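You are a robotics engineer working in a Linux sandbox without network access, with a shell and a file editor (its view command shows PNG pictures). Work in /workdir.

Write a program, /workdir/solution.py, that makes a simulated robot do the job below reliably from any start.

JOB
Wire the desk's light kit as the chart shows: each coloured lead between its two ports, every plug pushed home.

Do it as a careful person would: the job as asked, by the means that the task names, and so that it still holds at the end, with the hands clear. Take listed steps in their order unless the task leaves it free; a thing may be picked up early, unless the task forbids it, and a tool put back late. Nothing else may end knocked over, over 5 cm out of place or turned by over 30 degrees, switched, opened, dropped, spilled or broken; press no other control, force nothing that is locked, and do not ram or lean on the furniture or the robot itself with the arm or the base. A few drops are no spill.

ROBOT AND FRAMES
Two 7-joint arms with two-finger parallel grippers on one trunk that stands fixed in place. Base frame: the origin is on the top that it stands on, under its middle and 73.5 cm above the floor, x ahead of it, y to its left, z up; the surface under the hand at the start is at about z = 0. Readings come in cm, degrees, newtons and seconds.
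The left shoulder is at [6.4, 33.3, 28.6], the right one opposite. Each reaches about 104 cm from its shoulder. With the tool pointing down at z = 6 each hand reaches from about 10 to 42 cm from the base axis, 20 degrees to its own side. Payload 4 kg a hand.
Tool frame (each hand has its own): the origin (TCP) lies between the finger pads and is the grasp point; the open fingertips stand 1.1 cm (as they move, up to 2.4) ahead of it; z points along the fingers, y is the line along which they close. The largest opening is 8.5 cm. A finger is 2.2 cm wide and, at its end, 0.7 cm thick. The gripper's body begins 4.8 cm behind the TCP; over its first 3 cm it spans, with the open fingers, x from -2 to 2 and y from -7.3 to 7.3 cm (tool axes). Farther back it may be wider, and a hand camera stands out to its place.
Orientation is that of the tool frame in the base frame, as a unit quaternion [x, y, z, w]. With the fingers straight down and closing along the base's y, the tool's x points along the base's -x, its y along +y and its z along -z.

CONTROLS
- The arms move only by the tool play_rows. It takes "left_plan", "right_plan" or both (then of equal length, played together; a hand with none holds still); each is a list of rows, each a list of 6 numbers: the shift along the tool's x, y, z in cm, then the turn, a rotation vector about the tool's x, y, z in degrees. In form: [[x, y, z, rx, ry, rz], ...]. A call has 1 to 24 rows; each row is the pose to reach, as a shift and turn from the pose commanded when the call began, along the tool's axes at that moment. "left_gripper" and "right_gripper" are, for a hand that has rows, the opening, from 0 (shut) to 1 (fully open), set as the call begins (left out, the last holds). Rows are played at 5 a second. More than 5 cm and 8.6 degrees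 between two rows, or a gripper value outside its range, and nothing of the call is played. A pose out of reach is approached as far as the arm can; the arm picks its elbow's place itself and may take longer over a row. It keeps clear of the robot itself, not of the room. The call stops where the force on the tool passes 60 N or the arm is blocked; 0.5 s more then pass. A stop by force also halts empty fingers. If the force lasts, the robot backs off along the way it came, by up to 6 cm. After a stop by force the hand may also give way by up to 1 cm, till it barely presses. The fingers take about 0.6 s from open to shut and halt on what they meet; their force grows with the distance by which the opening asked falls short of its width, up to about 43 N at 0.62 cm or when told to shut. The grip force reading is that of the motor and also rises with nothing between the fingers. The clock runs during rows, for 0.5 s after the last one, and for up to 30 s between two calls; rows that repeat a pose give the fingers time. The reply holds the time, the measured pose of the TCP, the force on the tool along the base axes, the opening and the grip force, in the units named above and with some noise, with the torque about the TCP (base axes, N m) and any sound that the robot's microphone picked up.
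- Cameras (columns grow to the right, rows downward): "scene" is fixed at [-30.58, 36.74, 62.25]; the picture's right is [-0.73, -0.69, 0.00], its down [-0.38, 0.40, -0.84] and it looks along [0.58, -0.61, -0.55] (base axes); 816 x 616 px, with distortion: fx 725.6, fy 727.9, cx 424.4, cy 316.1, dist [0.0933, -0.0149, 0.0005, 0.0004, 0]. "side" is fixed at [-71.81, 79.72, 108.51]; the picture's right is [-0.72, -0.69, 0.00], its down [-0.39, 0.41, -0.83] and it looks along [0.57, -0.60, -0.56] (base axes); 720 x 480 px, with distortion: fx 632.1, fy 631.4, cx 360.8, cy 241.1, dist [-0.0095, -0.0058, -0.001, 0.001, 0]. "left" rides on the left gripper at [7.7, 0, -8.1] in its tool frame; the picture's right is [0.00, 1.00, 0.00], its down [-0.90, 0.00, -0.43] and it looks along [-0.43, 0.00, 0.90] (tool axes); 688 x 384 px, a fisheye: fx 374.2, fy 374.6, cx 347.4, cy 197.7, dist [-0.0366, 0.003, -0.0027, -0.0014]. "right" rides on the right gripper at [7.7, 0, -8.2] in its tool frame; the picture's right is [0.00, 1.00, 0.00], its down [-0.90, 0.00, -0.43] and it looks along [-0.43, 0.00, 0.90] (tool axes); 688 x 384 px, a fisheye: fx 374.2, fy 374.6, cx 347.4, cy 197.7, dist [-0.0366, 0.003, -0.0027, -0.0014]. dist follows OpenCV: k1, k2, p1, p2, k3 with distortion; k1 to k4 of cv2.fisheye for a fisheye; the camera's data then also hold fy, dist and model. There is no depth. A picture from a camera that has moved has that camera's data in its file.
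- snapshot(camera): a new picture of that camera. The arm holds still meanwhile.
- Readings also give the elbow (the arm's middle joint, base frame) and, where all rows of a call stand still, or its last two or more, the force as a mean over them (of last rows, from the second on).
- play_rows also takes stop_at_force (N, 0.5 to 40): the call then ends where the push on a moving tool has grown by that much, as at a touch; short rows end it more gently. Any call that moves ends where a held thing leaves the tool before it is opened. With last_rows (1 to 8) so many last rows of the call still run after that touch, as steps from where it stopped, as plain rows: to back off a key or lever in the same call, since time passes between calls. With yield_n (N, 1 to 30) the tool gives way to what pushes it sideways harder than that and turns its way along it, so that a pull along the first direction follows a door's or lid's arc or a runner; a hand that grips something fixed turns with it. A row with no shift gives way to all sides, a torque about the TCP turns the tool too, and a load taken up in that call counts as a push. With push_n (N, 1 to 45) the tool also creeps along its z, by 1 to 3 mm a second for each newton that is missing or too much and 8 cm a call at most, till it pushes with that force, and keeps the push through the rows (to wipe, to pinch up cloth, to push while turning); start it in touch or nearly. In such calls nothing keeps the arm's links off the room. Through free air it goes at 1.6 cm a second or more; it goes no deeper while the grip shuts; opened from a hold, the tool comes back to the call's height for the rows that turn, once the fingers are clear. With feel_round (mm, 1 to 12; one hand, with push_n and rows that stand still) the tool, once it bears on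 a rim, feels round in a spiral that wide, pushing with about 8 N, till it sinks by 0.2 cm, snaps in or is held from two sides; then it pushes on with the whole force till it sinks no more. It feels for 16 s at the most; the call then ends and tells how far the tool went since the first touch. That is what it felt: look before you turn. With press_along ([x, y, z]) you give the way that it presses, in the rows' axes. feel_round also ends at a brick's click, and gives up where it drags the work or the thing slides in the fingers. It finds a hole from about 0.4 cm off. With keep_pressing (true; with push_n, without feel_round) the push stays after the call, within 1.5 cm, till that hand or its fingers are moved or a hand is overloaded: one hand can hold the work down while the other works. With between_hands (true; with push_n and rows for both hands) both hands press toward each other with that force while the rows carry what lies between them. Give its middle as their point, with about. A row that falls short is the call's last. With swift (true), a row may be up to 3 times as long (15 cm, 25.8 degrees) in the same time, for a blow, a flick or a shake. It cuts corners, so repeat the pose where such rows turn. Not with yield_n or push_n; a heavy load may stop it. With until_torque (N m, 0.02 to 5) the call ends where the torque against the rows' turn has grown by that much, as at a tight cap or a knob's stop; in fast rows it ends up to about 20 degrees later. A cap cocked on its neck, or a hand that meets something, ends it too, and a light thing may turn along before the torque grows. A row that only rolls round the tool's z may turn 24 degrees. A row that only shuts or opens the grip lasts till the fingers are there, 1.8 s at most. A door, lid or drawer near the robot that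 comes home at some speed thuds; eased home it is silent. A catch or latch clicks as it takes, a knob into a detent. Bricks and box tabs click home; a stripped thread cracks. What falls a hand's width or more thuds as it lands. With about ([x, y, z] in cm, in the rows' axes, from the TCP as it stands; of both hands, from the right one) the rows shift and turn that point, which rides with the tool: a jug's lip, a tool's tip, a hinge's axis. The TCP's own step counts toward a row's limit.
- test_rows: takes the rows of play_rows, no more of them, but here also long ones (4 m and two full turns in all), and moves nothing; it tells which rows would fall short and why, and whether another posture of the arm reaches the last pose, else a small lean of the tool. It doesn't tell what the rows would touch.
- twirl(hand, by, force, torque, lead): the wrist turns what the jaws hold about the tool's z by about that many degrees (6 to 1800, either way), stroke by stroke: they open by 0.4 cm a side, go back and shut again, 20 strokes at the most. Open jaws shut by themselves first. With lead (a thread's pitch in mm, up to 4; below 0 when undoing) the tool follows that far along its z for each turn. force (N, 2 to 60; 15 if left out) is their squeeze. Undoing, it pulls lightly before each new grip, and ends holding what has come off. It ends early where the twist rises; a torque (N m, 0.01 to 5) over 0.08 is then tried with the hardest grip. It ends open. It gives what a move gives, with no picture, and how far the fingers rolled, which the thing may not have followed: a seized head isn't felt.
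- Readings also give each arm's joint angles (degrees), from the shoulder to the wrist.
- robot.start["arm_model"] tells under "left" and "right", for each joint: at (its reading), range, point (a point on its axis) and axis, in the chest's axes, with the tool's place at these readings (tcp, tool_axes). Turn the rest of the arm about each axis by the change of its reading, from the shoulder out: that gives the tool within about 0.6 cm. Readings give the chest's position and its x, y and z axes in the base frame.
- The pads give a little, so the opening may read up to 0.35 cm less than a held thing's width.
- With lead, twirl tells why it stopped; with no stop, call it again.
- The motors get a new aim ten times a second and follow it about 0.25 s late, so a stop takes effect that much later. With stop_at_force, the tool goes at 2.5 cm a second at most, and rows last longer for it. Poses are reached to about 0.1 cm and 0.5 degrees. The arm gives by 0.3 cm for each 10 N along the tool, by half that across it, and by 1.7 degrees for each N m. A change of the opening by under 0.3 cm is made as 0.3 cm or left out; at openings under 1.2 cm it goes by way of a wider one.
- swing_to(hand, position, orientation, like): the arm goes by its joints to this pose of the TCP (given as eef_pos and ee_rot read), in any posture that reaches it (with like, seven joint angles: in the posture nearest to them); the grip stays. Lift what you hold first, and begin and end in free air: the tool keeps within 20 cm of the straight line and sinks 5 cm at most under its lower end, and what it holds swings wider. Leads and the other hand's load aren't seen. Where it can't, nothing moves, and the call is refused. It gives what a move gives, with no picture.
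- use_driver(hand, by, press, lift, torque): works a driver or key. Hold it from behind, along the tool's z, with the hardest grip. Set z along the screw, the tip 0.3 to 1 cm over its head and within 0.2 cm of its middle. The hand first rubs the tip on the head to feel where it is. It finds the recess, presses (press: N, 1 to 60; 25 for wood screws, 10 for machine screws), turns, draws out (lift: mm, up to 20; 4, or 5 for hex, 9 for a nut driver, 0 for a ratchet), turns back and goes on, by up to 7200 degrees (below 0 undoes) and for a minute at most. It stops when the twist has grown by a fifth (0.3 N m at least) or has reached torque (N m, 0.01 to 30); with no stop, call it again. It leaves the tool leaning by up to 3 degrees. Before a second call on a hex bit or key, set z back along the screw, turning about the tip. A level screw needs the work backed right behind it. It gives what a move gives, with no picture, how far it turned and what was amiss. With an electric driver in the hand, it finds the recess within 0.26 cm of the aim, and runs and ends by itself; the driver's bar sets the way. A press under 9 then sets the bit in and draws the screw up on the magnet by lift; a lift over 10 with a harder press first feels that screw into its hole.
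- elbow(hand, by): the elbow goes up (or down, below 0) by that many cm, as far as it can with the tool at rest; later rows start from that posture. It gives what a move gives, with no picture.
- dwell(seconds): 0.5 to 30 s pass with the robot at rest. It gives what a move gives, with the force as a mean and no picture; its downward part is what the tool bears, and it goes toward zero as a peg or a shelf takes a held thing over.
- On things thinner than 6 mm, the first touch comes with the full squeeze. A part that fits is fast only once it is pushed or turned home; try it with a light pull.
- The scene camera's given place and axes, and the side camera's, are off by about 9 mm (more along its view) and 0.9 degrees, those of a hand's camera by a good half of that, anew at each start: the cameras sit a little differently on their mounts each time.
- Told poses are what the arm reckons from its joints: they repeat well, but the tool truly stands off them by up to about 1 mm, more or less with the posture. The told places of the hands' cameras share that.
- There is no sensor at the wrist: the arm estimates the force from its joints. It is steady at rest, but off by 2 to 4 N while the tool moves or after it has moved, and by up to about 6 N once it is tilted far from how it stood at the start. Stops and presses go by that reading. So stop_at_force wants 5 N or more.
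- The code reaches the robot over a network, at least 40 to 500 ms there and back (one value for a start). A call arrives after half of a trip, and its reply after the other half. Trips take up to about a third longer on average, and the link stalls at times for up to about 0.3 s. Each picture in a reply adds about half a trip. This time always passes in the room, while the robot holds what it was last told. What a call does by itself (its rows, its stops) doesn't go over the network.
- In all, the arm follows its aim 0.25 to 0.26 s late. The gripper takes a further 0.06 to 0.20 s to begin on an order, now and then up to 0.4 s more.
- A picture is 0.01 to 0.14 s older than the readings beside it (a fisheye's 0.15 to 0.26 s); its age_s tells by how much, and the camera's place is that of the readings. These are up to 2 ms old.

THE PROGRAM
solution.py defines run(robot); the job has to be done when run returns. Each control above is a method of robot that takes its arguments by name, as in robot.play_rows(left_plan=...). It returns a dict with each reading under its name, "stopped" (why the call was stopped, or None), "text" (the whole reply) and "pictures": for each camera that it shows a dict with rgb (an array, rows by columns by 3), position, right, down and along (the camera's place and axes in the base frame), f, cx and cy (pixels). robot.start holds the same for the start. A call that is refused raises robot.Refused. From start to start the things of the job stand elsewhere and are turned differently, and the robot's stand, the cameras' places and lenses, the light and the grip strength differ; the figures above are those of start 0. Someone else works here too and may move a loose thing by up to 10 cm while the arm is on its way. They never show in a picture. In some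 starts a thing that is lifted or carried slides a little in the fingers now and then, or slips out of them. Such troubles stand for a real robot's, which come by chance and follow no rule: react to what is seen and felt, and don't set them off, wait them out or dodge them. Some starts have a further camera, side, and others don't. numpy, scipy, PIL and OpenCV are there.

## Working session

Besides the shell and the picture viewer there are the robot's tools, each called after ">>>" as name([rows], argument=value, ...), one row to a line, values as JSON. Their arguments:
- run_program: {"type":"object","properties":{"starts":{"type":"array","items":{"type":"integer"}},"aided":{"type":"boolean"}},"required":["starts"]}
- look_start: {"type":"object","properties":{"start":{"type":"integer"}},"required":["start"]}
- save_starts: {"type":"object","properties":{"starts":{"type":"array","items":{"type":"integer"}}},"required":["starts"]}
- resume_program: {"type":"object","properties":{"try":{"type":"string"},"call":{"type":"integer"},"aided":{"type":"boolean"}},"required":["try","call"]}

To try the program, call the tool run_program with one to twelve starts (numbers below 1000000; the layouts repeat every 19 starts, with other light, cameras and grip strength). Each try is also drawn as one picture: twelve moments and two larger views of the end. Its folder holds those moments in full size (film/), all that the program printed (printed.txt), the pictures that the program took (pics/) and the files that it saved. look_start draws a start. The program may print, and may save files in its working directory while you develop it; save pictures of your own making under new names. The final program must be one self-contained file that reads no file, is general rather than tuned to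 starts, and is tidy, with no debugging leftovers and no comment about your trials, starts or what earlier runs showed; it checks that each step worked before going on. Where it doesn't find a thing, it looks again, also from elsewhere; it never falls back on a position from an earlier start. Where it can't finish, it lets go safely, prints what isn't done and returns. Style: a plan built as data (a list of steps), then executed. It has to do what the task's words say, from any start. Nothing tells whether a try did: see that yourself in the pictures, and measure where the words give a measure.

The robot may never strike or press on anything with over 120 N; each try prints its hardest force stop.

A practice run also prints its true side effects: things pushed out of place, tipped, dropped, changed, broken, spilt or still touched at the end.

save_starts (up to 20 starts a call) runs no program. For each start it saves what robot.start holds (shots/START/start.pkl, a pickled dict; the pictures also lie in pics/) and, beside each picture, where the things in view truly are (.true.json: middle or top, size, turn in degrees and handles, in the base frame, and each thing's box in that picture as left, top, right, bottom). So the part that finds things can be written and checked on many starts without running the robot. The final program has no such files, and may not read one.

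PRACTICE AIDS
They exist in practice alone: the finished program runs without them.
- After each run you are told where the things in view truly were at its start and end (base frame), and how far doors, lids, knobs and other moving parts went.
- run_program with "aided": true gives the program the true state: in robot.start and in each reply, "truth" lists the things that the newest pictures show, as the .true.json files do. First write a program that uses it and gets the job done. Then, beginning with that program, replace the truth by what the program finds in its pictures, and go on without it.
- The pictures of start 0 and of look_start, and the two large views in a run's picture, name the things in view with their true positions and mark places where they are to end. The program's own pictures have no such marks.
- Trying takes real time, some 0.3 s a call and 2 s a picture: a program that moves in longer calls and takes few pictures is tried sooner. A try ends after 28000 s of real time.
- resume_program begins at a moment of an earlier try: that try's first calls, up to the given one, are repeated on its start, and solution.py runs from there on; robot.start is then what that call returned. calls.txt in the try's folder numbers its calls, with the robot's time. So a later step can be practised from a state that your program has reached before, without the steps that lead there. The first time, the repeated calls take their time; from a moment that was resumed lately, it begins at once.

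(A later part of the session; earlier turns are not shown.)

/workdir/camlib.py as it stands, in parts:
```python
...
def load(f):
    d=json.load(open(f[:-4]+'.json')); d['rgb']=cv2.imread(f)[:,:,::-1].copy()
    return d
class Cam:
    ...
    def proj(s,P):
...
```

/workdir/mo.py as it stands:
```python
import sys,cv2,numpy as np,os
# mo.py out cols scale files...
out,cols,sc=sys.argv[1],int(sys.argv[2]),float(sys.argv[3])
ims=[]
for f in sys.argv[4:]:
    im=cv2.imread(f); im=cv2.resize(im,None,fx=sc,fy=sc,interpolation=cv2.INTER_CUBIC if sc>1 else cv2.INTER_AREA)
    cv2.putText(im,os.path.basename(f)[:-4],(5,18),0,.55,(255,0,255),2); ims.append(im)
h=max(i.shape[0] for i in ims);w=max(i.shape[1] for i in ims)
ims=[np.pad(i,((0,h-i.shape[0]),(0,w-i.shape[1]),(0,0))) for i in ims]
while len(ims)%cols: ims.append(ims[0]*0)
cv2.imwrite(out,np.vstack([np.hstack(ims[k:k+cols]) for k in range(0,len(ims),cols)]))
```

>>> run_program(starts=[0], aided=true)

```text
start 0: the program ran to its end; ended at 68 s after 52 calls; force stops 0; side effects: none; picture: runs/004_start0/film.png
truly, at the start (base frame, cm): black lead middle [15.4, -0.6, 0.3]; black plug middle [17.2, 11.8, 0.6], turned -13.0 degrees; black plug middle [19.2, -12.5, 0.6], turned -158.0 degrees; red lead middle [21.1, 1.2, 0.3]; red plug middle [23.9, 13.4, 0.7], turned -17.0 degrees; red plug middle [23.9, -11.0, 0.7], turned -163.0 degrees; yellow lead middle [18.2, -31.8, 0.3]; yellow plug middle [20.0, -19.5, 0.7], turned -12.0 degrees; yellow plug middle [22.0, -43.8, 0.7], turned -158.0 degrees; blue lead middle [26.5, -16.4, 0.3]; blue plug middle [29.9, -4.3, 0.7], turned -20.0 degrees; blue plug middle [28.7, -28.7, 0.7], turned -166.0 degrees; amber bulb middle [41.5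, -56.3, 4.7], turned -90.0 degrees; white bulb middle [33.5, -56.3, 4.7], turned -90.0 degrees; amber bulb middle [25.5, -56.3, 4.7], turned -90.0 degrees; end cap middle [42.5, -62.8, 1.4], turned -90.0 degrees
truly, at the end (base frame, cm): black lead middle [20.8, 6.3, 1.7]; black plug middle [31.0, 11.0, 3.7], turned -90.0 degrees; black plug middle [16.6, -4.9, 0.6], turned 168.0 degrees; red lead middle [21.2, -6.3, 1.7]; red plug middle [31.0, -3.7, 3.8], turned -91.0 degrees; red plug middle [21.7, -15.9, 0.7], turned -151.0 degrees; yellow lead middle [18.2, -31.8, 0.3]; yellow plug middle [20.0, -19.5, 0.7], turned -12.0 degrees; yellow plug middle [22.0, -43.8, 0.7], turned -158.0 degrees; blue lead middle [26.5, -16.4, 0.3]; blue plug middle [29.9, -4.3, 0.7], turned -20.0 degrees; blue plug middle [28.7, -28.7, 0.7], turned -166.0 degrees; castor socket middle [28.4, 20.0, 2.0], turned -90.0 degrees; castor socket middle [28.4, 24.4, 2.0], turned -90.0 degrees; castor socket middle [33.0, 20.0, 2.0], turned -90.0 degrees; castor socket middle [33.0, 24.4, 2.0], turned -90.0 degrees
0, -0.008, -0.022] F [-0.7, -0.5, -1.9] T [-0.03, 0.01, -0.04] w 2.75 0.0 [19.3, 32.8, -27.0, 125.4, 25.6, 28.5, 114.7] None {'left_mean force': [-0.88, -0.6, -1.75], 'right_mean force': [-0.38, -0.64, -0.09]}
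snap left [('black plug', [31.0, 11.0, 3.7], -90.0, 89, [3.1, 4.4]), ('black plug', [16.6, -4.9, 0.6], 168.0, 90, [0.0, 1.2]), ('red plug', [31.0, -3.7, 3.8], -91.0, 88, [3.0, 4.6]), ('red plug', [21.7, -15.9, 0.7], -151.0, 90, [0.0, 1.4]), ('yellow plug', [20.0, -19.5, 0.7], -12.0, 90, [0.0, 1.4]), ('yellow plug', [22.0, -43.8, 0.7], -158.0, 90, [0.0, 1.4]), ('blue plug', [29.9, -4.3, 0.7], -20.0, 90, [0.0, 1.4]), ('blue plug', [28.7, -28.7, 0.7], -166.0, 90, [0.0, 1.4])]
go [30.63 11.11  9.74] left 64.9 [30.62, 11.1, 9.73] [0.002, 1.0, -0.008, -0.021] F [0.4, 0.5, -1.7] T [-0.18, 0.17, 0.03] w 2.75 0.0 [14.8, 27.7, -32.6, 123.2, 21.0, 36.0, 118.5] None {}
snap left [('black plug', [31.0, 11.0, 3.7], -90.0, 89, [3.1, 4.4]), ('black plug', [16.6, -4.9, 0.6], 168.0, 90, [0.0, 1.2]), ('red plug', [31.0, -3.7, 3.8], -91.0, 88, [3.0, 4.6]), ('red plug', [21.7, -15.9, 0.7], -151.0, 90, [0.0, 1.4]), ('yellow plug', [20.0, -19.5, 0.7], -12.0, 90, [0.0, 1.4]), ('yellow plug', [22.0, -43.8, 0.7], -158.0, 90, [0.0, 1.4]), ('blue plug', [29.9, -4.3, 0.7], -20.0, 90, [0.0, 1.4]), ('blue plug', [28.7, -28.7, 0.7], -166.0, 90, [0.0, 1.4])]
go [18.   11.11 22.  ] left 67.3 [17.95, 11.2, 22.03] [0.002, 1.0, -0.001, 0.001] F [0.1, -1.5, -1.8] T [0.25, 0.15, -0.04] w 2.75 0.0 [13.2, -0.7, -46.5, 124.6, -0.5, 55.7, 120.7] None {}
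snap left [('black plug', [31.0, 11.0, 3.7], -90.0, 89, [3.1, 4.4]), ('black plug', [16.6, -4.9, 0.6], 168.0, 90, [0.0, 1.2]), ('red plug', [31.0, -3.7, 3.8], -91.0, 88, [3.0, 4.6]), ('red plug', [21.7, -15.9, 0.7], -151.0, 90, [0.0, 1.4]), ('yellow plug', [20.0, -19.5, 0.7], -12.0, 90, [0.0, 1.4]), ('yellow plug', [22.0, -43.8, 0.7], -158.0, 90, [0.0, 1.4]), ('blue plug', [29.9, -4.3, 0.7], -20.0, 90, [0.0, 1.4]), ('blue plug', [28.7, -28.7, 0.7], -166.0, 90, [0.0, 1.4])]
snap scene [('black plug', [31.0, 11.0, 3.7], -90.0, 89, [3.1, 4.4]), ('black plug', [16.6, -4.9, 0.6], 168.0, 90, [0.0, 1.2]), ('red plug', [31.0, -3.7, 3.8], -91.0, 88, [3.0, 4.6]), ('red plug', [21.7, -15.9, 0.7], -151.0, 90, [0.0, 1.4]), ('yellow plug', [20.0, -19.5, 0.7], -12.0, 90, [0.0, 1.4]), ('yellow plug', [22.0, -43.8, 0.7], -158.0, 90, [0.0, 1.4]), ('blue plug', [29.9, -4.3, 0.7], -20.0, 90, [0.0, 1.4]), ('blue plug', [28.7, -28.7, 0.7], -166.0, 90, [0.0, 1.4])]
```

```bash
cd /workdir; cat > pr.py <<'E'
import sys,re,ast
for l in open(sys.argv[1]):
    l=l.rstrip()
    if l.startswith('snap '):
        a=ast.literal_eval(l[l.index('['):]); print('   ',l.split()[1],' '.join(f'{t[0][:3]}{t[1]} {t[2]:.0f}/{t[3]}' for t in a if t[0][:3] in sys.argv[2]))
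    elif l.startswith(('right_','left_','chest','truth','clock')): continue
    else: print(re.sub(r", 'right_mean force': \[[^\]]*\]",'',l)[:520])
E
python3 pr.py runs/004_start0/printed.txt red,bla; ls runs/004_start0/pics/*.png | xargs -n1 basename | tr '\n' ' '
```

```text
go [ 32 -55  34] right 1.8 [31.94, -54.98, 34.0] [0.0, 1.0, 0.0, 0.001] F [-0.2, -0.6, 0.4] T [0.33, 0.04, 0.11] w 8.51 0.0 [-2.7, 4.0, 41.2, 97.2, -2.7, 79.8, -135.7] None {}
go [28  5 30] left 4.2 [27.97, 5.05, 29.93] [0.0, 1.0, 0.0, 0.001] F [-0.4, -1.6, -0.1] T [0.09, -0.05, 0.14] w 8.51 0.0 [56.6, 7.4, 5.6, 100.1, -0.7, 72.5, 129.2] None {}
go [23.81 13.11 12.55] left 7.3 [23.78, 13.04, 12.64] [-0.596, 0.803, -0.001, 0.001] F [-0.8, -0.3, -1.3] T [-0.07, -0.05, -0.03] w 3.44 0.2 [61.4, 12.4, 15.6, 134.0, -5.8, 34.0, 65.6] None {}
go [23.81 13.11  5.05] left 8.8 [23.84, 13.09, 5.02] [-0.595, 0.804, 0.002, -0.004] F [-0.8, -2.0, 0.3] T [0.31, -0.02, 0.07] w 3.44 0.1 [53.4, 26.2, 7.6, 138.8, -13.6, 15.9, 73.6] None {}
    left bla[17.2, 11.8, 0.6] -13/90 bla[19.2, -12.5, 0.6] -158/90 red[23.9, 13.4, 0.7] -17/90 red[23.9, -11.0, 0.7] -163/90
go [23.81 13.11  2.55] left 10.8 [23.76, 13.16, 2.55] [-0.595, 0.804, -0.002, 0.002] F [0.5, -0.9, 0.2] T [0.15, 0.09, -0.07] w 3.44 0.0 [51.7, 31.1, 4.7, 140.3, -14.7, 8.7, 73.9] None {}
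    left bla[17.2, 11.8, 0.6] -13/90 bla[19.2, -12.5, 0.6] -158/90 red[23.9, 13.4, 0.7] -17/90 red[23.9, -11.0, 0.7] -163/90
go [23.81 13.11  2.55] left 12.5 [23.83, 13.07, 2.59] [-0.595, 0.804, 0.002, 0.002] F [0.8, -0.4, 0.3] T [0.06, 0.12, -0.05] w 1.36 42.8 [52.0, 31.2, 5.1, 139.6, -14.6, 9.8, 73.8] None {'left_mean force': [0.71, -0.32, 0.35]}
    left bla[17.2, 11.8, 0.6] -13/90 bla[19.2, -12.5, 0.6] -158/90 red[24.0, 13.3, 0.7] -17/90 red[23.9, -11.0, 0.7] -163/90
go [23.81 13.11  6.5 ] left 14.0 [23.79, 13.21, 6.46] [-0.595, 0.804, 0.0, -0.002] F [-0.2, -1.4, -0.7] T [0.04, 0.13, 0.01] w 1.36 42.8 [56.5, 23.3, 11.5, 138.6, -14.8, 19.1, 75.1] None {}
    left bla[17.2, 11.8, 0.6] -13/90 bla[19.2, -12.5, 0.6] -158/90 red[24.0, 13.4, 4.6] -17/90 red[23.9, -10.9, 0.7] -166/90
go [27.72 -3.65  5.5 ] left 17.6 [27.73, -3.75, 5.53] [0.001, 1.0, 0.0, -0.001] F [-0.7, -1.1, -1.8] T [0.02, -0.1, 0.1] w 1.36 43.0 [54.6, 36.8, -6.6, 109.0, 6.9, 34.6, 114.5] None {}
    left bla[17.2, 11.8, 0.6] -13/90 bla[19.1, -12.5, 0.6] -156/90 red[28.1, -3.8, 3.7] -90/90 red[23.5, -11.7, 0.8] -126/90
    scene bla[17.2, 11.8, 0.6] -13/90 bla[19.1, -12.5, 0.6] -156/90 red[28.1, -3.8, 3.7] -90/90 red[23.5, -11.7, 0.8] -126/90
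go [29.32 -3.65  5.5 ] left 19.8 [29.29, -3.57, 5.53] [0.0, 1.0, 0.0, 0.003] F [-1.0, -2.9, -2.0] T [0.31, -0.04, -0.13] w 1.36 42.8 [53.1, 37.2, -6.5, 108.0, 7.5, 35.0, 115.5] None {'left_mean force': [-0.77, -3.03, -1.46]}
    left bla[17.2, 11.8, 0.6] -13/90 bla[19.1, -12.5, 0.6] -156/90 red[29.7, -3.6, 3.7] -90/91 red[22.9, -13.0, 0.7] -135/90
go [30.72 -3.65  5.5 ] left 22.6 [29.82, -3.72, 5.56] [0.001, 1.0, -0.003, 0.0] F [-1.8, -2.0, 0.3] T [0.16, 0.01, -0.1] w 1.36 42.8 [51.8, 37.5, -7.2, 107.3, 7.3, 35.4, 116.6] stopped in row 8 (left hand): the force on the tool changed by as much as was asked; the commanded pose now lies on the row's line, as far along as the tool got {'stopped in row 8 (left hand)': "the force on the tool changed by as much as was asked; the commanded pose now lies on the row's line, as far along as the tool got"}
    left bla[17.2, 11.8, 0.6] -13/90 bla[19.1, -12.5, 0.6] -156/90 red[30.2, -3.8, 3.7] -90/90 red[22.5, -13.6, 0.7] -140/90
feel left 32.1 [30.76, -3.68, 5.72] [0.015, 0.999, 0.003, -0.043] F [-1.1, -2.7, -0.9] T [0.35, -0.01, -0.01] w 1.36 42.9 [45.3, 39.9, -12.0, 102.4, 5.9, 41.6, 122.4] stopped in row 5 (left hand): it sank and bears again, or is held from two sides; the commanded pose is now the measured one {'left_mean force': [-9.43, -2.77, 1.35], 'the left tool went since the first touch': [0.83, 0.03, 0.19], 'heard': 'snap', 'stopped in row 5 (left hand)': 'it sank and bears again, or is held from two sides; the commanded pose i
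left joints allow a turn about the tool's z of: [100.0, -360.0]
the left tool went since the first touch: [0.83, 0.03, 0.19]
heard: snap
stopped in row 5 (left hand): it sank and bears again, or is held from two sides; the commanded pose is now the measured one
    left bla[17.2, 11.8, 0.6] -13/90 bla[19.1, -12.5, 0.6] -156/90 red[31.0, -3.7, 3.9] -92/85 red[22.0, -15.0, 0.7] -149/90
open left 34.0 [30.76, -3.68, 5.71] [0.015, 0.999, 0.003, -0.043] F [-0.3, -2.7, -1.4] T [0.32, 0.08, -0.07] w 2.72 0.1 [45.3, 39.9, -12.0, 102.4, 5.9, 41.7, 122.4] None {'left_mean force': [-0.51, -2.74, -1.34]}
    left bla[17.2, 11.8, 0.6] -13/90 bla[19.1, -12.5, 0.6] -156/90 red[31.0, -3.7, 3.8] -91/87 red[22.0, -15.0, 0.7] -149/90
go [30.76 -3.68  9.72] left 35.5 [30.78, -3.68, 9.78] [0.015, 0.999, 0.002, -0.043] F [0.1, -1.4, -0.4] T [0.18, 0.11, 0.03] w 2.72 0.0 [44.3, 35.8, -13.4, 100.6, 5.4, 47.6, 122.5] None {}
    left bla[17.2, 11.8, 0.6] -13/90 bla[19.1, -12.5, 0.6] -156/90 red[31.0, -3.7, 3.8] -91/87 red[22.0, -15.0, 0.7] -149/90
go [18.   -3.68 22.  ] left 37.9 [17.97, -3.63, 22.02] [0.003, 1.0, -0.001, -0.001] F [-0.5, -0.6, -1.1] T [-0.04, -0.1, 0.08] w 2.72 0.0 [60.1, 16.7, -14.7, 104.5, 4.8, 59.4, 103.6] None {}
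    left bla[17.2, 11.8, 0.6] -13/90 bla[19.1, -12.5, 0.6] -156/90 red[31.0, -3.7, 3.8] -91/87 red[22.0, -15.0, 0.7] -149/90
    scene bla[17.2, 11.8, 0.6] -13/90 bla[19.1, -12.5, 0.6] -156/90 red[31.0, -3.7, 3.8] -91/87 red[22.0, -15.0, 0.7] -149/90
go [17.13 11.51 12.55] left 42.0 [17.14, 11.47, 12.63] [-0.624, 0.782, 0.002, 0.002] F [-0.1, -1.4, -0.8] T [0.22, -0.13, -0.01] w 3.44 0.0 [61.4, 10.1, -1.2, 137.1, 0.6, 33.1, 39.7] None {}
go [17.13 11.51  5.05] left 43.5 [17.1, 11.56, 5.01] [-0.623, 0.782, 0.001, -0.002] F [-1.5, -2.1, -0.4] T [0.19, -0.13, -0.01] w 3.44 0.0 [61.0, 25.0, -1.3, 143.2, 1.7, 11.8, 38.9] None {}
    left bla[17.2, 11.8, 0.6] -13/90 bla[19.1, -12.5, 0.6] -156/90 red[31.0, -3.7, 3.8] -91/87 red[22.0, -15.0, 0.7] -149/90
go [17.13 11.51  2.55] left 45.5 [17.11, 11.49, 2.54] [-0.623, 0.782, -0.001, 0.001] F [-0.1, -0.5, 0.7] T [-0.17, 0.04, -0.06] w 3.44 0.1 [62.5, 30.5, 0.0, 144.5, 2.1, 4.8, 38.2] None {}
    left bla[17.2, 11.8, 0.6] -13/90 bla[19.1, -12.5, 0.6] -156/90 red[31.0, -3.7, 3.8] -91/87 red[22.0, -15.0, 0.7] -149/90
go [17.13 11.51  2.55] left 47.2 [17.11, 11.48, 2.56] [-0.623, 0.782, -0.003, 0.001] F [0.0, -0.4, 0.8] T [-0.18, 0.04, -0.05] w 1.73 43.1 [62.5, 30.5, 0.0, 144.5, 2.1, 4.8, 38.2] None {'left_mean force': [0.02, -0.45, 0.82]}
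    left bla[17.3, 11.8, 0.6] -14/91 bla[19.1, -12.5, 0.6] -156/90 red[31.0, -3.7, 3.8] -91/87 red[22.0, -15.0, 0.7] -149/90
go [17.13 11.51  6.7 ] left 48.8 [17.18, 11.53, 6.71] [-0.621, 0.784, 0.002, 0.001] F [1.0, -1.9, -1.7] T [0.1, 0.16, -0.05] w 1.73 43.2 [62.3, 21.3, 0.1, 142.0, -0.1, 16.9, 41.2] None {}
    left bla[17.3, 11.8, 4.7] -14/91 bla[19.1, -12.5, 0.6] -159/89 red[31.0, -3.7, 3.8] -91/87 red[22.0, -15.1, 0.7] -150/90
go [27.65 11.22  5.7 ] left 52.4 [27.7, 11.18, 5.66] [-0.002, 1.0, -0.001, -0.002] F [-1.4, -2.6, -0.1] T [0.11, -0.09, -0.09] w 1.68 43.1 [27.6, 29.8, -22.5, 130.6, 27.3, 24.0, 107.2] None {}
    left bla[28.1, 11.1, 3.7] -90/91 bla[16.4, -5.9, 0.6] 177/90 red[31.0, -3.7, 3.8] -91/87 red[21.7, -15.9, 0.7] -151/90
    scene bla[28.1, 11.1, 3.7] -90/91 bla[16.4, -5.9, 0.6] 177/90 red[31.0, -3.7, 3.8] -91/87 red[21.7, -15.9, 0.7] -151/90
go [29.25 11.22  5.7 ] left 54.7 [29.22, 11.23, 5.7] [0.002, 1.0, 0.002, 0.001] F [-1.8, -1.9, 0.3] T [0.06, -0.29, 0.04] w 1.68 42.3 [26.1, 30.5, -22.7, 128.8, 27.8, 25.3, 108.9] None {'left_mean force': [-1.55, -1.79, 0.19]}
    left bla[29.7, 11.2, 3.7] -90/91 bla[16.5, -5.3, 0.6] 172/90 red[31.0, -3.7, 3.8] -91/88 red[21.7, -15.9, 0.7] -151/90
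go [30.65 11.22  5.7 ] left 57.4 [29.64, 11.17, 5.65] [0.002, 1.0, 0.002, -0.001] F [-1.4, -0.9, -0.7] T [-0.08, -0.16, 0.1] w 1.68 42.8 [25.2, 31.0, -23.1, 127.9, 27.6, 26.0, 109.7] stopped in row 8 (left hand): the force on the tool changed by as much as was asked; the commanded pose now lies on the row's line, as far along as the tool got {'stopped in row 8 (left hand)': "the force on the tool changed by as much as was asked; the commanded pose now lies on the row's line, as far along as the tool got"}
    left bla[30.1, 11.1, 3.7] -90/91 bla[16.5, -5.1, 0.6] 171/90 red[31.0, -3.7, 3.8] -91/88 red[21.7, -15.9, 0.7] -151/90
feel left 61.4 [30.63, 11.11, 5.74] [0.002, 1.0, -0.008, -0.022] F [-2.1, -1.2, -2.3] T [0.0, 0.05, 0.01] w 1.68 42.7 [19.3, 32.7, -27.0, 125.4, 25.6, 28.5, 114.7] stopped in row 5 (left hand): it sank and bears again, or is held from two sides; the commanded pose is now the measured one {'left_mean force': [-10.81, -2.61, 0.5], 'the left tool went since the first touch': [0.94, -0.11, 0.08], 'heard': 'snap', 'stopped in row 5 (left hand)': 'it sank and bears again, or is held from two sides; the commanded pose is 
left joints allow a turn about the tool's z of: [110.0, -360.0]
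the left tool went since the first touch: [0.94, -0.11, 0.08]
heard: snap
stopped in row 5 (left hand): it sank and bears again, or is held from two sides; the commanded pose is now the measured one
    left bla[31.0, 11.0, 3.8] -90/88 bla[16.6, -4.9, 0.6] 168/90 red[31.0, -3.7, 3.8] -91/88 red[21.7, -15.9, 0.7] -151/90
open left 63.4 [30.63, 11.11, 5.73] [0.002, 1.0, -0.008, -0.022] F [-0.7, -0.5, -1.9] T [-0.03, 0.01, -0.04] w 2.75 0.0 [19.3, 32.8, -27.0, 125.4, 25.6, 28.5, 114.7] None {'left_mean force': [-0.88, -0.6, -1.75]}
    left bla[31.0, 11.0, 3.7] -90/89 bla[16.6, -4.9, 0.6] 168/90 red[31.0, -3.7, 3.8] -91/88 red[21.7, -15.9, 0.7] -151/90
go [30.63 11.11  9.74] left 64.9 [30.62, 11.1, 9.73] [0.002, 1.0, -0.008, -0.021] F [0.4, 0.5, -1.7] T [-0.18, 0.17, 0.03] w 2.75 0.0 [14.8, 27.7, -32.6, 123.2, 21.0, 36.0, 118.5] None {}
    left bla[31.0, 11.0, 3.7] -90/89 bla[16.6, -4.9, 0.6] 168/90 red[31.0, -3.7, 3.8] -91/88 red[21.7, -15.9, 0.7] -151/90
go [18.   11.11 22.  ] left 67.3 [17.95, 11.2, 22.03] [0.002, 1.0, -0.001, 0.001] F [0.1, -1.5, -1.8] T [0.25, 0.15, -0.04] w 2.75 0.0 [13.2, -0.7, -46.5, 124.6, -0.5, 55.7, 120.7] None {}
    left bla[31.0, 11.0, 3.7] -90/89 bla[16.6, -4.9, 0.6] 168/90 red[31.0, -3.7, 3.8] -91/88 red[21.7, -15.9, 0.7] -151/90
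    scene bla[31.0, 11.0, 3.7] -90/89 bla[16.6, -4.9, 0.6] 168/90 red[31.0, -3.7, 3.8] -91/88 red[21.7, -15.9, 0.7] -151/90
000_left.png 000_right.png 000_scene.png 000_side.png 006_left.png 008_left.png 011_left.png 013_left.png 016_left.png 017_scene.png 019_left.png 021_left.png 024_left.png 026_left.png 028_left.png 031_left.png 032_scene.png 036_left.png 038_left.png 040_left.png 043_left.png 045_left.png 046_scene.png 048_left.png 050_left.png 053_left.png 055_left.png 057_left.png 060_left.png 061_scene.png 
```

```bash
cd /workdir; P=runs/004_start0/pics; python3 mo.py v/a.png 2 1.25 $P/008_left.png $P/011_left.png $P/016_left.png $P/019_left.png $P/024_left.png $P/028_left.png;  python3 mo.py v/b.png 2 1.25 $P/040_left.png $P/045_left.png $P/048_left.png $P/053_left.png $P/057_left.png $P/060_left.png
```

```text
(no output)
```

View /workdir/v/a.png

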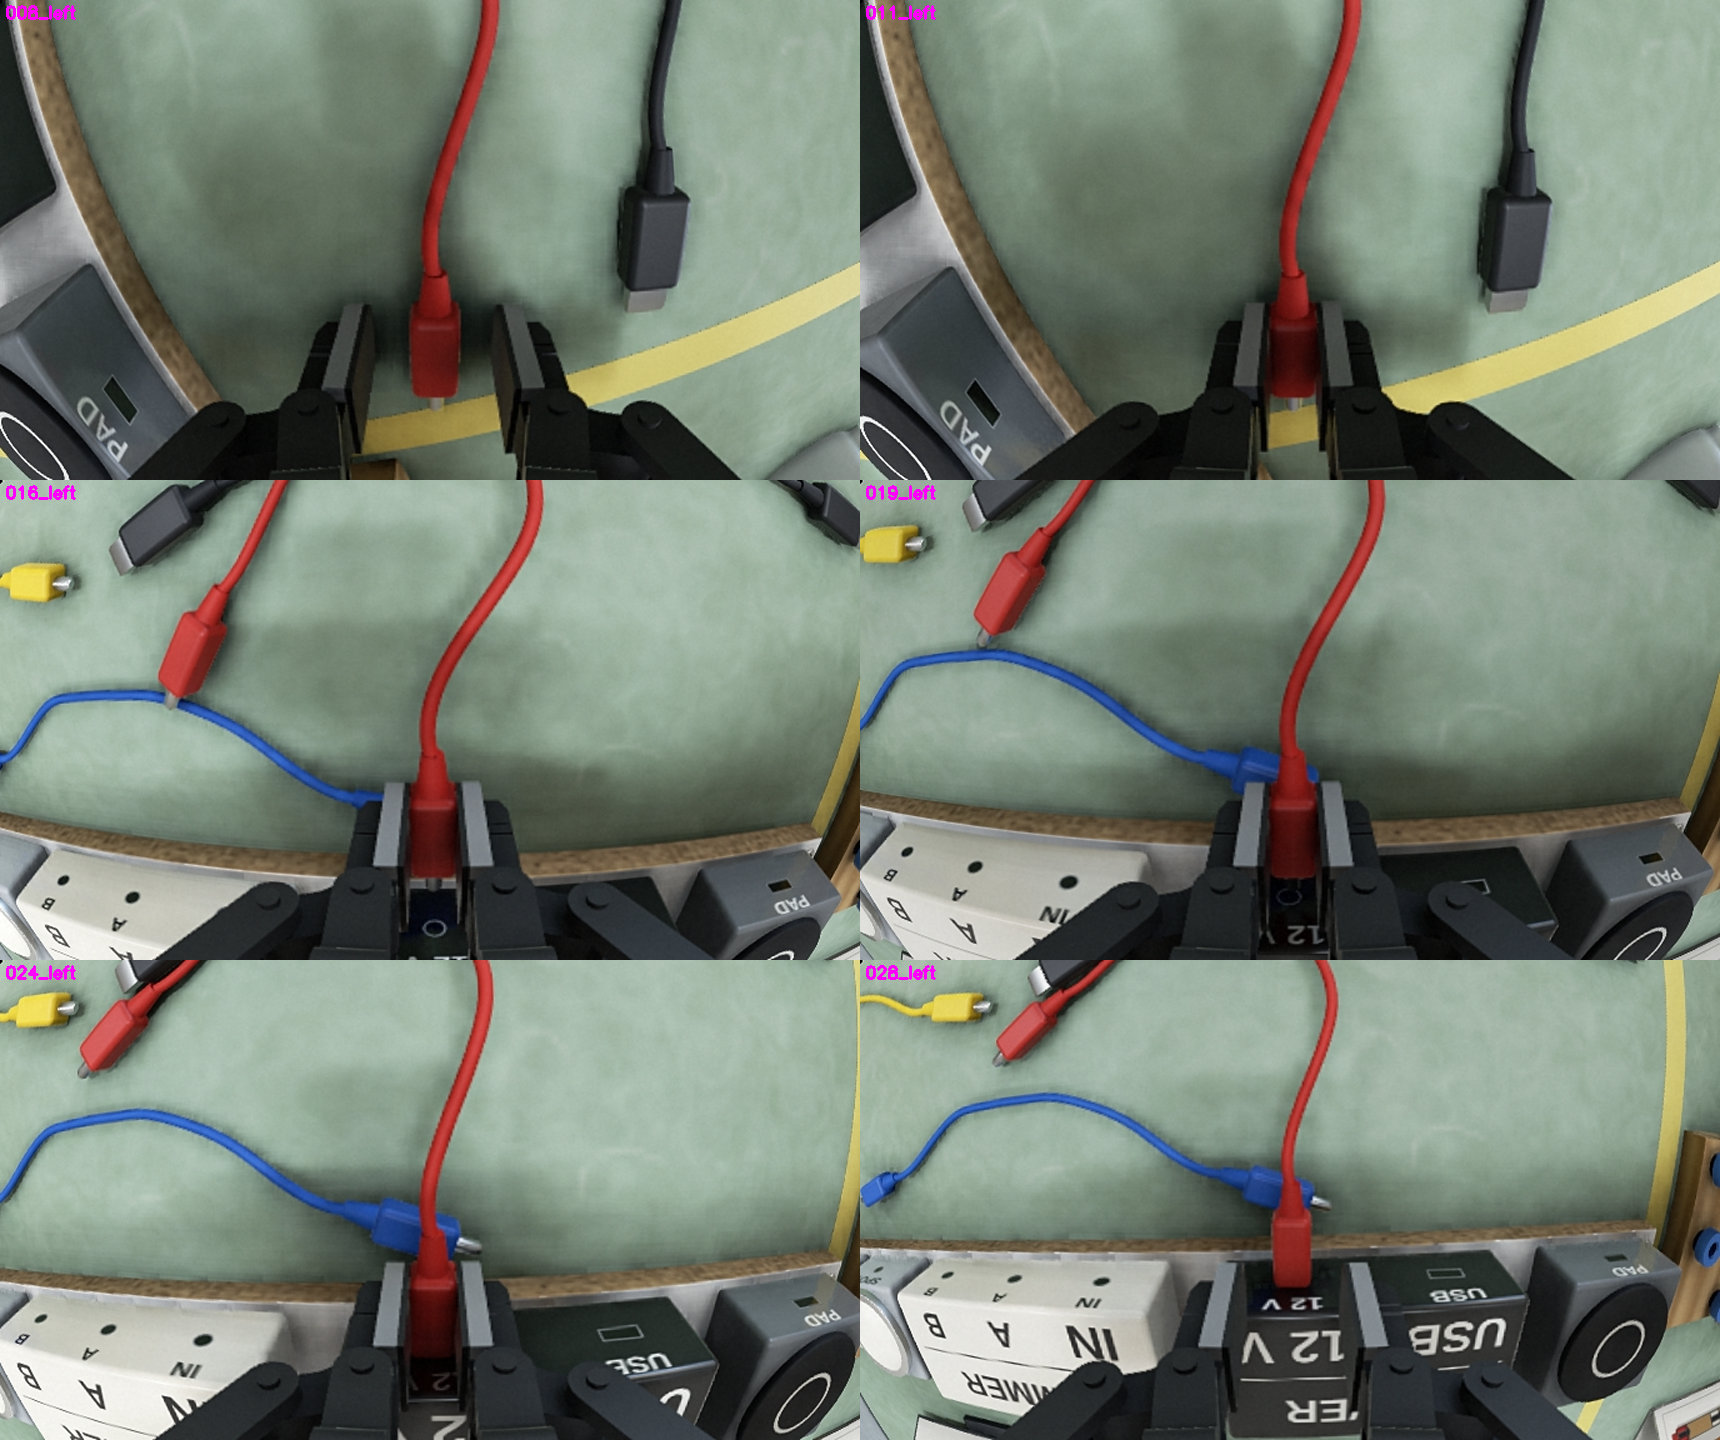

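View /workdir/v/b.png

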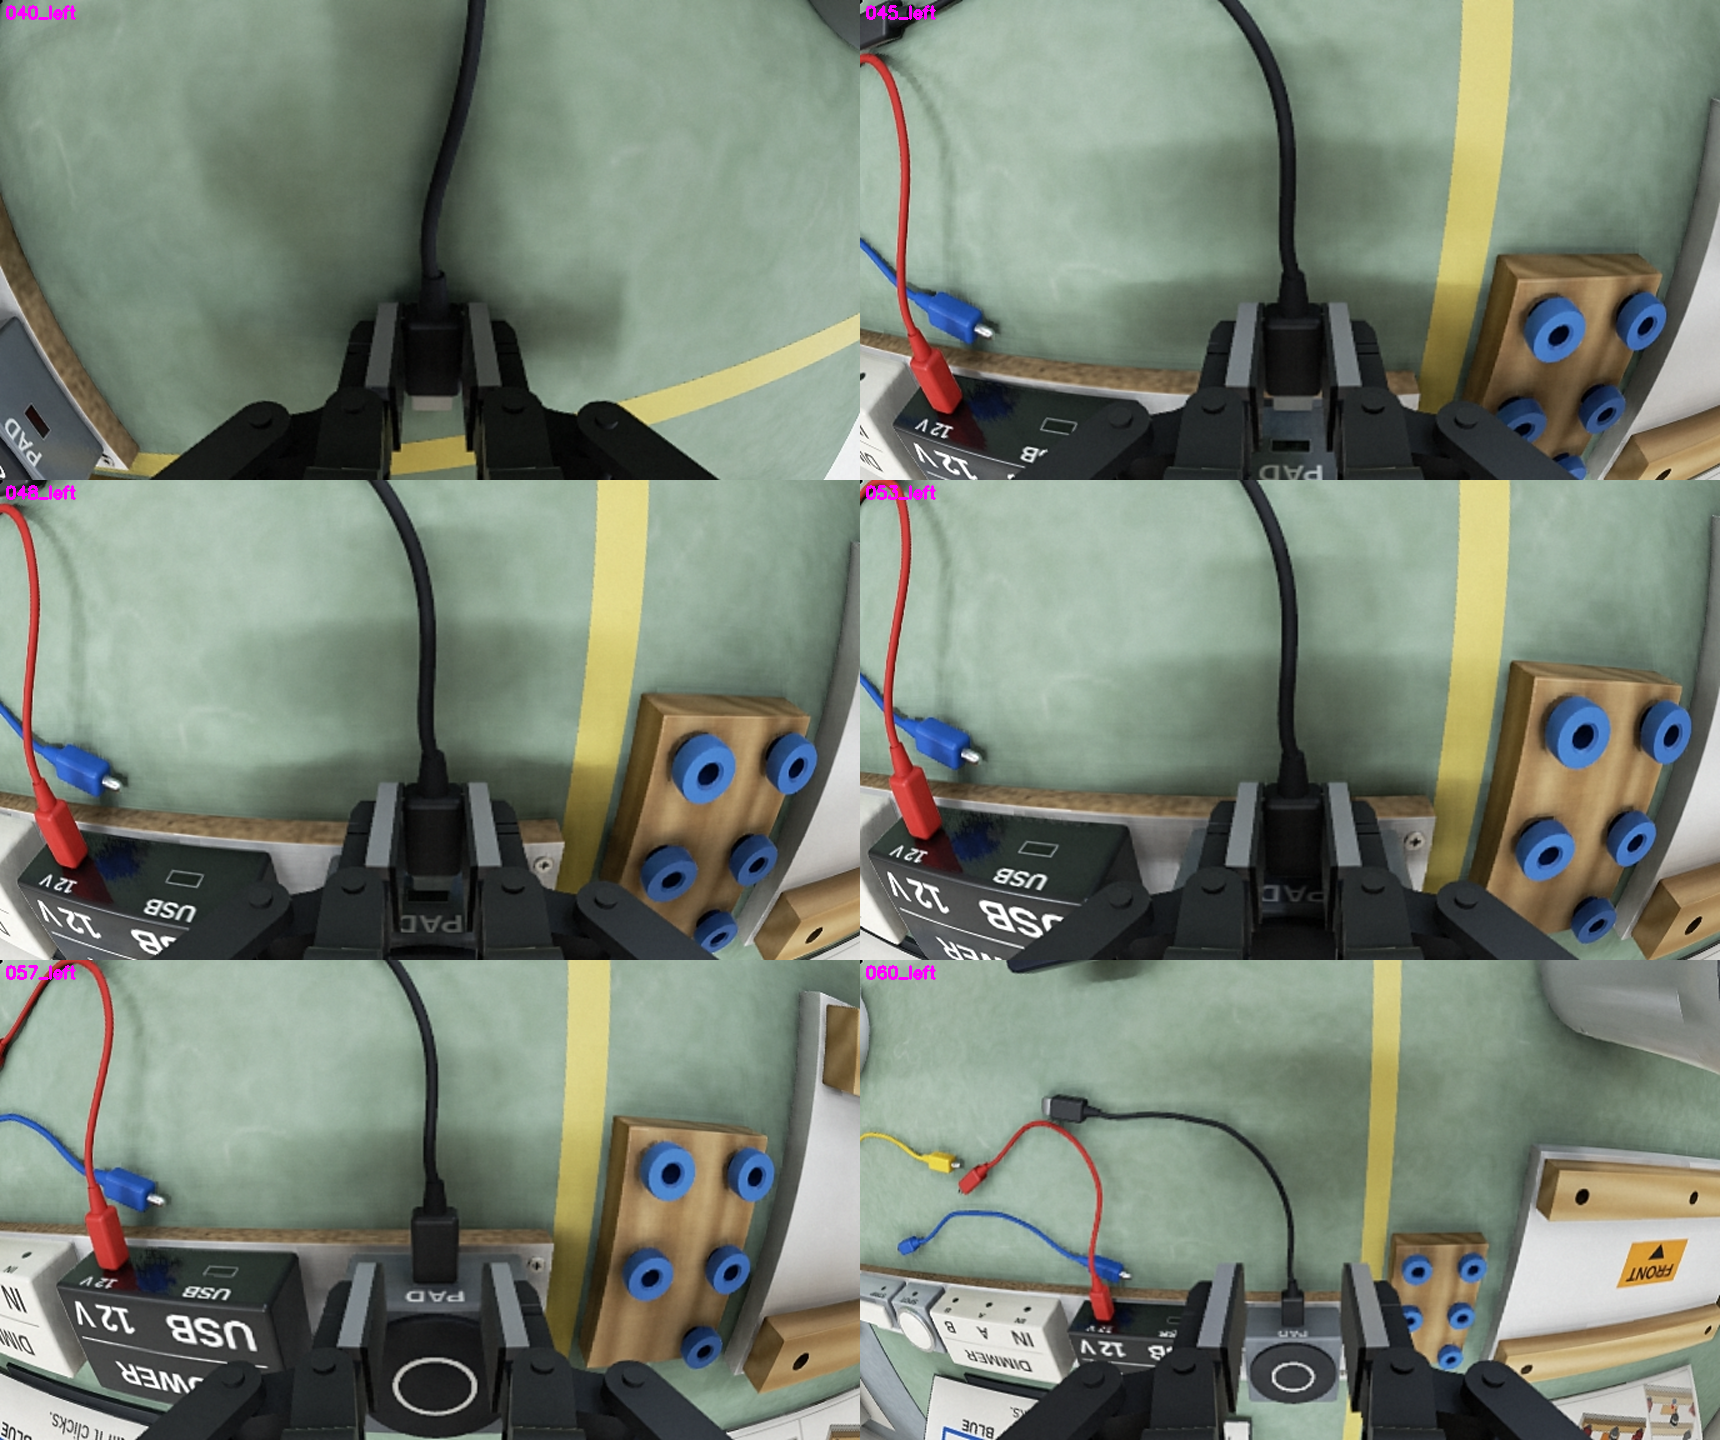

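View /workdir/runs/004_start0/pics/046_scene.png

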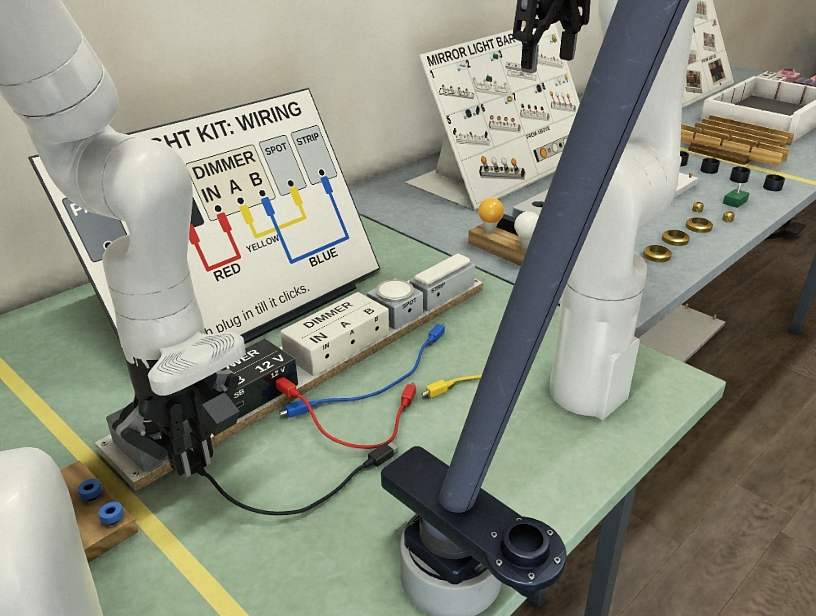

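```bash
cd /workdir; cat > kin.py <<'E'
import numpy as np
from scipy.spatial.transform import Rotation as Rot
def down(yaw=0,pitch=0,roll=0):
    return Rot.from_euler('ZXY',[yaw,roll,-pitch],degrees=True).as_matrix()@np.diag([-1.,1,-1])
class Arm:
    def __init__(s,start,h):
        m=start['arm_model'][h]; c=np.array(start['chest position']); A=np.array(start['chest axes']).T
        s.at=np.array(m['at']);s.lo,s.hi=np.array(m['range']).T
        s.pt=np.array(m['point'])@A.T+c; s.ax=np.array(m['axis'])@A.T; s.ax/=np.linalg.norm(s.ax,axis=1)[:,None]
        s.tcp=A@m['tcp']+c; s.R=A@np.array(m['tool_axes']).T
        s.K=np.array([np.cross(np.eye(3),a) for a in s.ax]); s.K2=s.K@s.K
    def fk(s,q):
        d=np.radians(q-s.at);n=len(q)
        R=np.tile(np.eye(3),(n,1,1));t=np.zeros((n,3));P=np.empty((n,7,3));A=np.empty((n,7,3))
        for i in range(7):
            P[:,i]=R@s.pt[i]+t;A[:,i]=R@s.ax[i]
            R=R@(np.eye(3)+np.sin(d[:,i,None,None])*s.K[i]+(1-np.cos(d[:,i,None,None]))*s.K2[i])
            t=P[:,i]-R@s.pt[i]
        return R@s.tcp+t,R@s.R,P,A
    def ik(s,q,p,R,it=60):
        q=q.copy()
        for _ in range(it):
            p0,R0,P,A=s.fk(q)
            e=np.c_[p-p0,20*Rot.from_matrix(R@R0.transpose(0,2,1)).as_rotvec()]
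            J=np.concatenate([np.cross(A,p0[:,None]-P),20*A],2).transpose(0,2,1)
            dq=(J.transpose(0,2,1)@np.linalg.solve(J@J.transpose(0,2,1)+1*np.eye(6),e[...,None]))[...,0]
            dq/=np.maximum(1,np.abs(dq).max(1)/.35)[:,None]
            q=np.clip(q+np.degrees(dq),s.lo,s.hi)
        return q,np.linalg.norm(e,axis=1)
E
cat > t2.py <<'E'
import pickle,json,glob
from kin import *
np.set_printoptions(suppress=True,linewidth=200,precision=1)
for i in range(19):
    s=pickle.load(open(f'shots/{i}/start.pkl','rb'))
    th=[t for f in glob.glob(f'shots/{i}/pics/*.true.json') for t in json.load(open(f))['things'] if 'amber' in t['name']]
    print(i,sorted(set(tuple(t['centre'][:2]) for t in th))[-1:],s['left_joint angles'],s['right_joint angles'])
s=pickle.load(open('shots/0/start.pkl','rb'))
L=Arm(s,'left');Rr=Arm(s,'right')
print(L.fk(np.array([[45.3, 39.9, -12.0, 102.4, 5.9, 41.6, 122.4],[62.5, 30.5, 0.0, 144.5, 2.1, 4.8, 38.2]]))[0].round(2).tolist(),[30.76, -3.68, 5.72],[17.11, 11.49, 2.54])
print(L.fk(np.zeros((1,7))));print(Rr.fk(np.zeros((1,7))))
E
python3 t2.py
```

```text
0 [(41.5, -56.3)] [50.9, 37.8, 10.0, 49.7, -6.1, 93.0, 136.7] [2.0, 17.4, 37.1, 85.5, -10.6, 80.6, -144.4]
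1 [(41.5, -51.3)] [21.6, 37.3, -20.6, 52.9, 12.4, 91.5, 142.1] [21.3, 12.4, 53.7, 88.7, -10.0, 83.9, -147.2]
2 [(41.5, -51.3)] [33.7, 30.2, -12.1, 56.2, 6.1, 94.2, 136.3] [105.3, -43.3, 66.7, 102.9, 39.3, 95.8, 138.9]
3 [(41.5, -51.3)] [29.0, 24.0, -9.6, 63.5, 3.8, 92.8, 142.4] [31.6, 27.7, 69.6, 81.5, -25.8, 88.2, -143.6]
4 [(41.5, -51.3)] [25.2, 23.9, -15.1, 64.8, 6.1, 91.9, 141.1] [17.8, 15.1, 45.8, 96.9, -11.3, 72.7, -149.6]
5 [(41.5, -51.3)] [22.4, 38.7, -22.0, 51.1, 13.6, 92.2, 140.6] [21.8, 18.9, 56.7, 83.9, -15.7, 85.8, -145.3]
6 [(41.5, -51.3)] [27.9, 24.5, -12.0, 62.8, 4.9, 93.0, 141.3] [34.5, 25.1, 62.8, 91.9, -22.8, 77.0, -148.7]
7 [(41.5, -51.3)] [36.2, 32.3, -11.6, 50.2, 6.3, 97.9, 134.9] [29.4, 26.9, 69.4, 80.2, -25.0, 89.6, -142.1]
8 [(41.5, -66.3)] [37.2, 51.2, -16.1, 34.6, 12.6, 95.2, 133.7] [0.1, 5.0, 28.4, 98.3, -2.4, 77.4, -151.3]
9 [(41.5, -51.3)] [19.7, 37.1, -21.8, 59.4, 13.1, 85.6, 141.7] [111.5, -37.8, 76.0, 99.6, 36.5, 90.9, 141.5]
10 [(41.5, -51.3)] [34.2, 30.4, -11.6, 54.2, 5.9, 95.8, 136.3] [16.9, 7.8, 44.5, 97.5, -5.6, 76.9, -151.4]
11 [(41.5, -61.3)] [39.0, 37.0, -15.0, 42.2, 9.1, 101.5, 130.8] [-4.5, 5.2, 30.2, 91.3, -2.6, 84.2, -145.1]
12 [(41.5, -71.3)] [46.5, 34.2, 7.4, 47.8, -4.2, 98.3, 139.0] [-19.1, 26.0, 28.0, 77.0, -12.0, 80.0, -133.2]
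13 [(41.5, -51.3)] [17.2, 36.5, -25.2, 58.4, 14.6, 87.9, 141.5] [111.7, -31.9, 65.9, 100.9, 28.9, 92.9, 132.2]
14 [(41.5, -56.3)] [50.0, 27.3, -3.8, 61.0, 1.7, 91.7, 126.6] [24.1, 14.6, 56.0, 88.7, -12.2, 83.1, -147.5]
15 [(36.5, -61.3)] [41.0, 29.3, -21.0, 65.6, 10.1, 86.7, 120.0] [-0.1, 10.8, 37.2, 95.6, -6.8, 75.8, -141.4]
16 [(41.5, -51.3)] [32.1, 24.7, -5.5, 62.6, 2.2, 92.8, 142.9] [45.9, 25.4, 86.8, 98.2, -25.7, 81.2, -135.3]
17 [(41.5, -51.3)] [27.2, 40.8, -15.8, 52.2, 10.3, 88.1, 140.3] [120.5, -40.4, 77.5, 95.8, 39.4, 93.5, 136.3]
18 [(41.5, -61.3)] [36.9, 34.2, -13.6, 47.1, 7.7, 99.3, 132.9] [11.5, 13.7, 46.4, 83.3, -9.9, 87.1, -145.4]
[[30.77, -3.69, 5.74], [17.14, 11.51, 2.56]] [30.76, -3.68, 5.72] [17.11, 11.49, 2.54]
(array([[  6. ,  32.8, 133. ]]), array([[[-1.,  0.,  0.],
        [-0., -1.,  0.],
        [ 0.,  0.,  1.]]]), array([[[  6. ,  33. ,  15.7],
        [  6. ,  33.5,  28.6],
        [  6. ,  34.2,  49.6],
        [  6. ,  33.5,  70.6],
        [  6. ,  32.9,  91.5],
        [  6. ,  32.9, 102.1],
        [  6. ,  32.8, 118.8]]]), array([[[ 0.,  0., -1.],
        [-0.,  1.,  0.],
        [ 0., -0.,  1.],
        [-0.,  1.,  0.],
        [ 0.,  0.,  1.],
        [-0.,  1.,  0.],
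        [ 0.,  0.,  1.]]]))
(array([[  6. , -32.9, 133. ]]), array([[[-1.,  0.,  0.],
        [-0., -1.,  0.],
        [ 0.,  0.,  1.]]]), array([[[  6. , -33. ,  15.7],
        [  6. , -33.6,  28.6],
        [  6. , -34.2,  49.6],
        [  6. , -33.5,  70.6],
        [  6. , -32.9,  91.5],
        [  6. , -32.9, 102.1],
        [  6. , -32.9, 118.8]]]), array([[[ 0.,  0.,  1.],
        [-0.,  1.,  0.],
        [-0., -0., -1.],
        [-0.,  1., -0.],
        [-0., -0., -1.],
        [-0.,  1., -0.],
        [-0., -0., -1.]]]))
```

```bash
cd /workdir; cat > t3.py <<'E'
import pickle
from kin import *
from camlib import *
np.set_printoptions(suppress=True,linewidth=200,precision=1)
HAND=np.array([[0,0,-1,1.9],[0,3.2,-5.5,2.4],[0,-3.2,-5.5,2.4],[0,0,-10.5,4.2],[7.9,0,-9.2,2.4],[-5,0,-11,2.4],[6,2.4,-17,2.8],[6,-2.4,-17,2.8],[0,0,-17,4.2],[0,0,-24,4.2],[0,0,-31,5]])
def balls(arm,q):
    p,R,P,A=arm.fk(q)
    B=[np.r_[p[0]+R[0]@h[:3],h[3]] for h in HAND]
    for t in np.linspace(0,1,7): B.append(np.r_[P[0,1]*(1-t)+P[0,3]*t,6 if t in(0,1) else 5])
    for t in np.linspace(0,1,6)[1:-1]: B.append(np.r_[P[0,3]*(1-t)+P[0,5]*t,4.5])
    for z in (3,10,17,23): B.append(np.r_[P[0,0,:2],z,4.8])
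    return B
ims=[]
for i,c in [(0,'side'),(1,'scene'),(7,'scene'),(10,'scene')]:
    s=pickle.load(open(f'shots/{i}/start.pkl','rb'));cam=Cam(s['pictures'][c]);im=cam.rgb[:,:,::-1].copy()
    B=[]
    for h in('left','right'): B+=balls(Arm(s,h),np.array([s[h+'_joint angles']]))
    B+=[[0,0,3,5],[0,0,8,4.5],[3.5,0,12,3.5],[-4,0,12,3.5]]+[[-(z-12)*.27,0,z,2.2] for z in range(16,100,6)]
    for b in B:
        b=np.array(b);d=np.linalg.norm(b[:3]-cam.p)
        if (b[:3]-cam.p)@cam.R[:,2]>.6*d: cv2.circle(im,tuple(cam.proj(b[:3]).astype(int)),int(b[3]/d*cam.d['f']),(0,0,255),1)
    ims.append(cv2.resize(im,(816,616)))
cv2.imwrite('v/a.png',np.vstack([np.hstack(ims[:2]),np.hstack(ims[2:])]))
E
python3 t3.py
```

```text
(no output)
```

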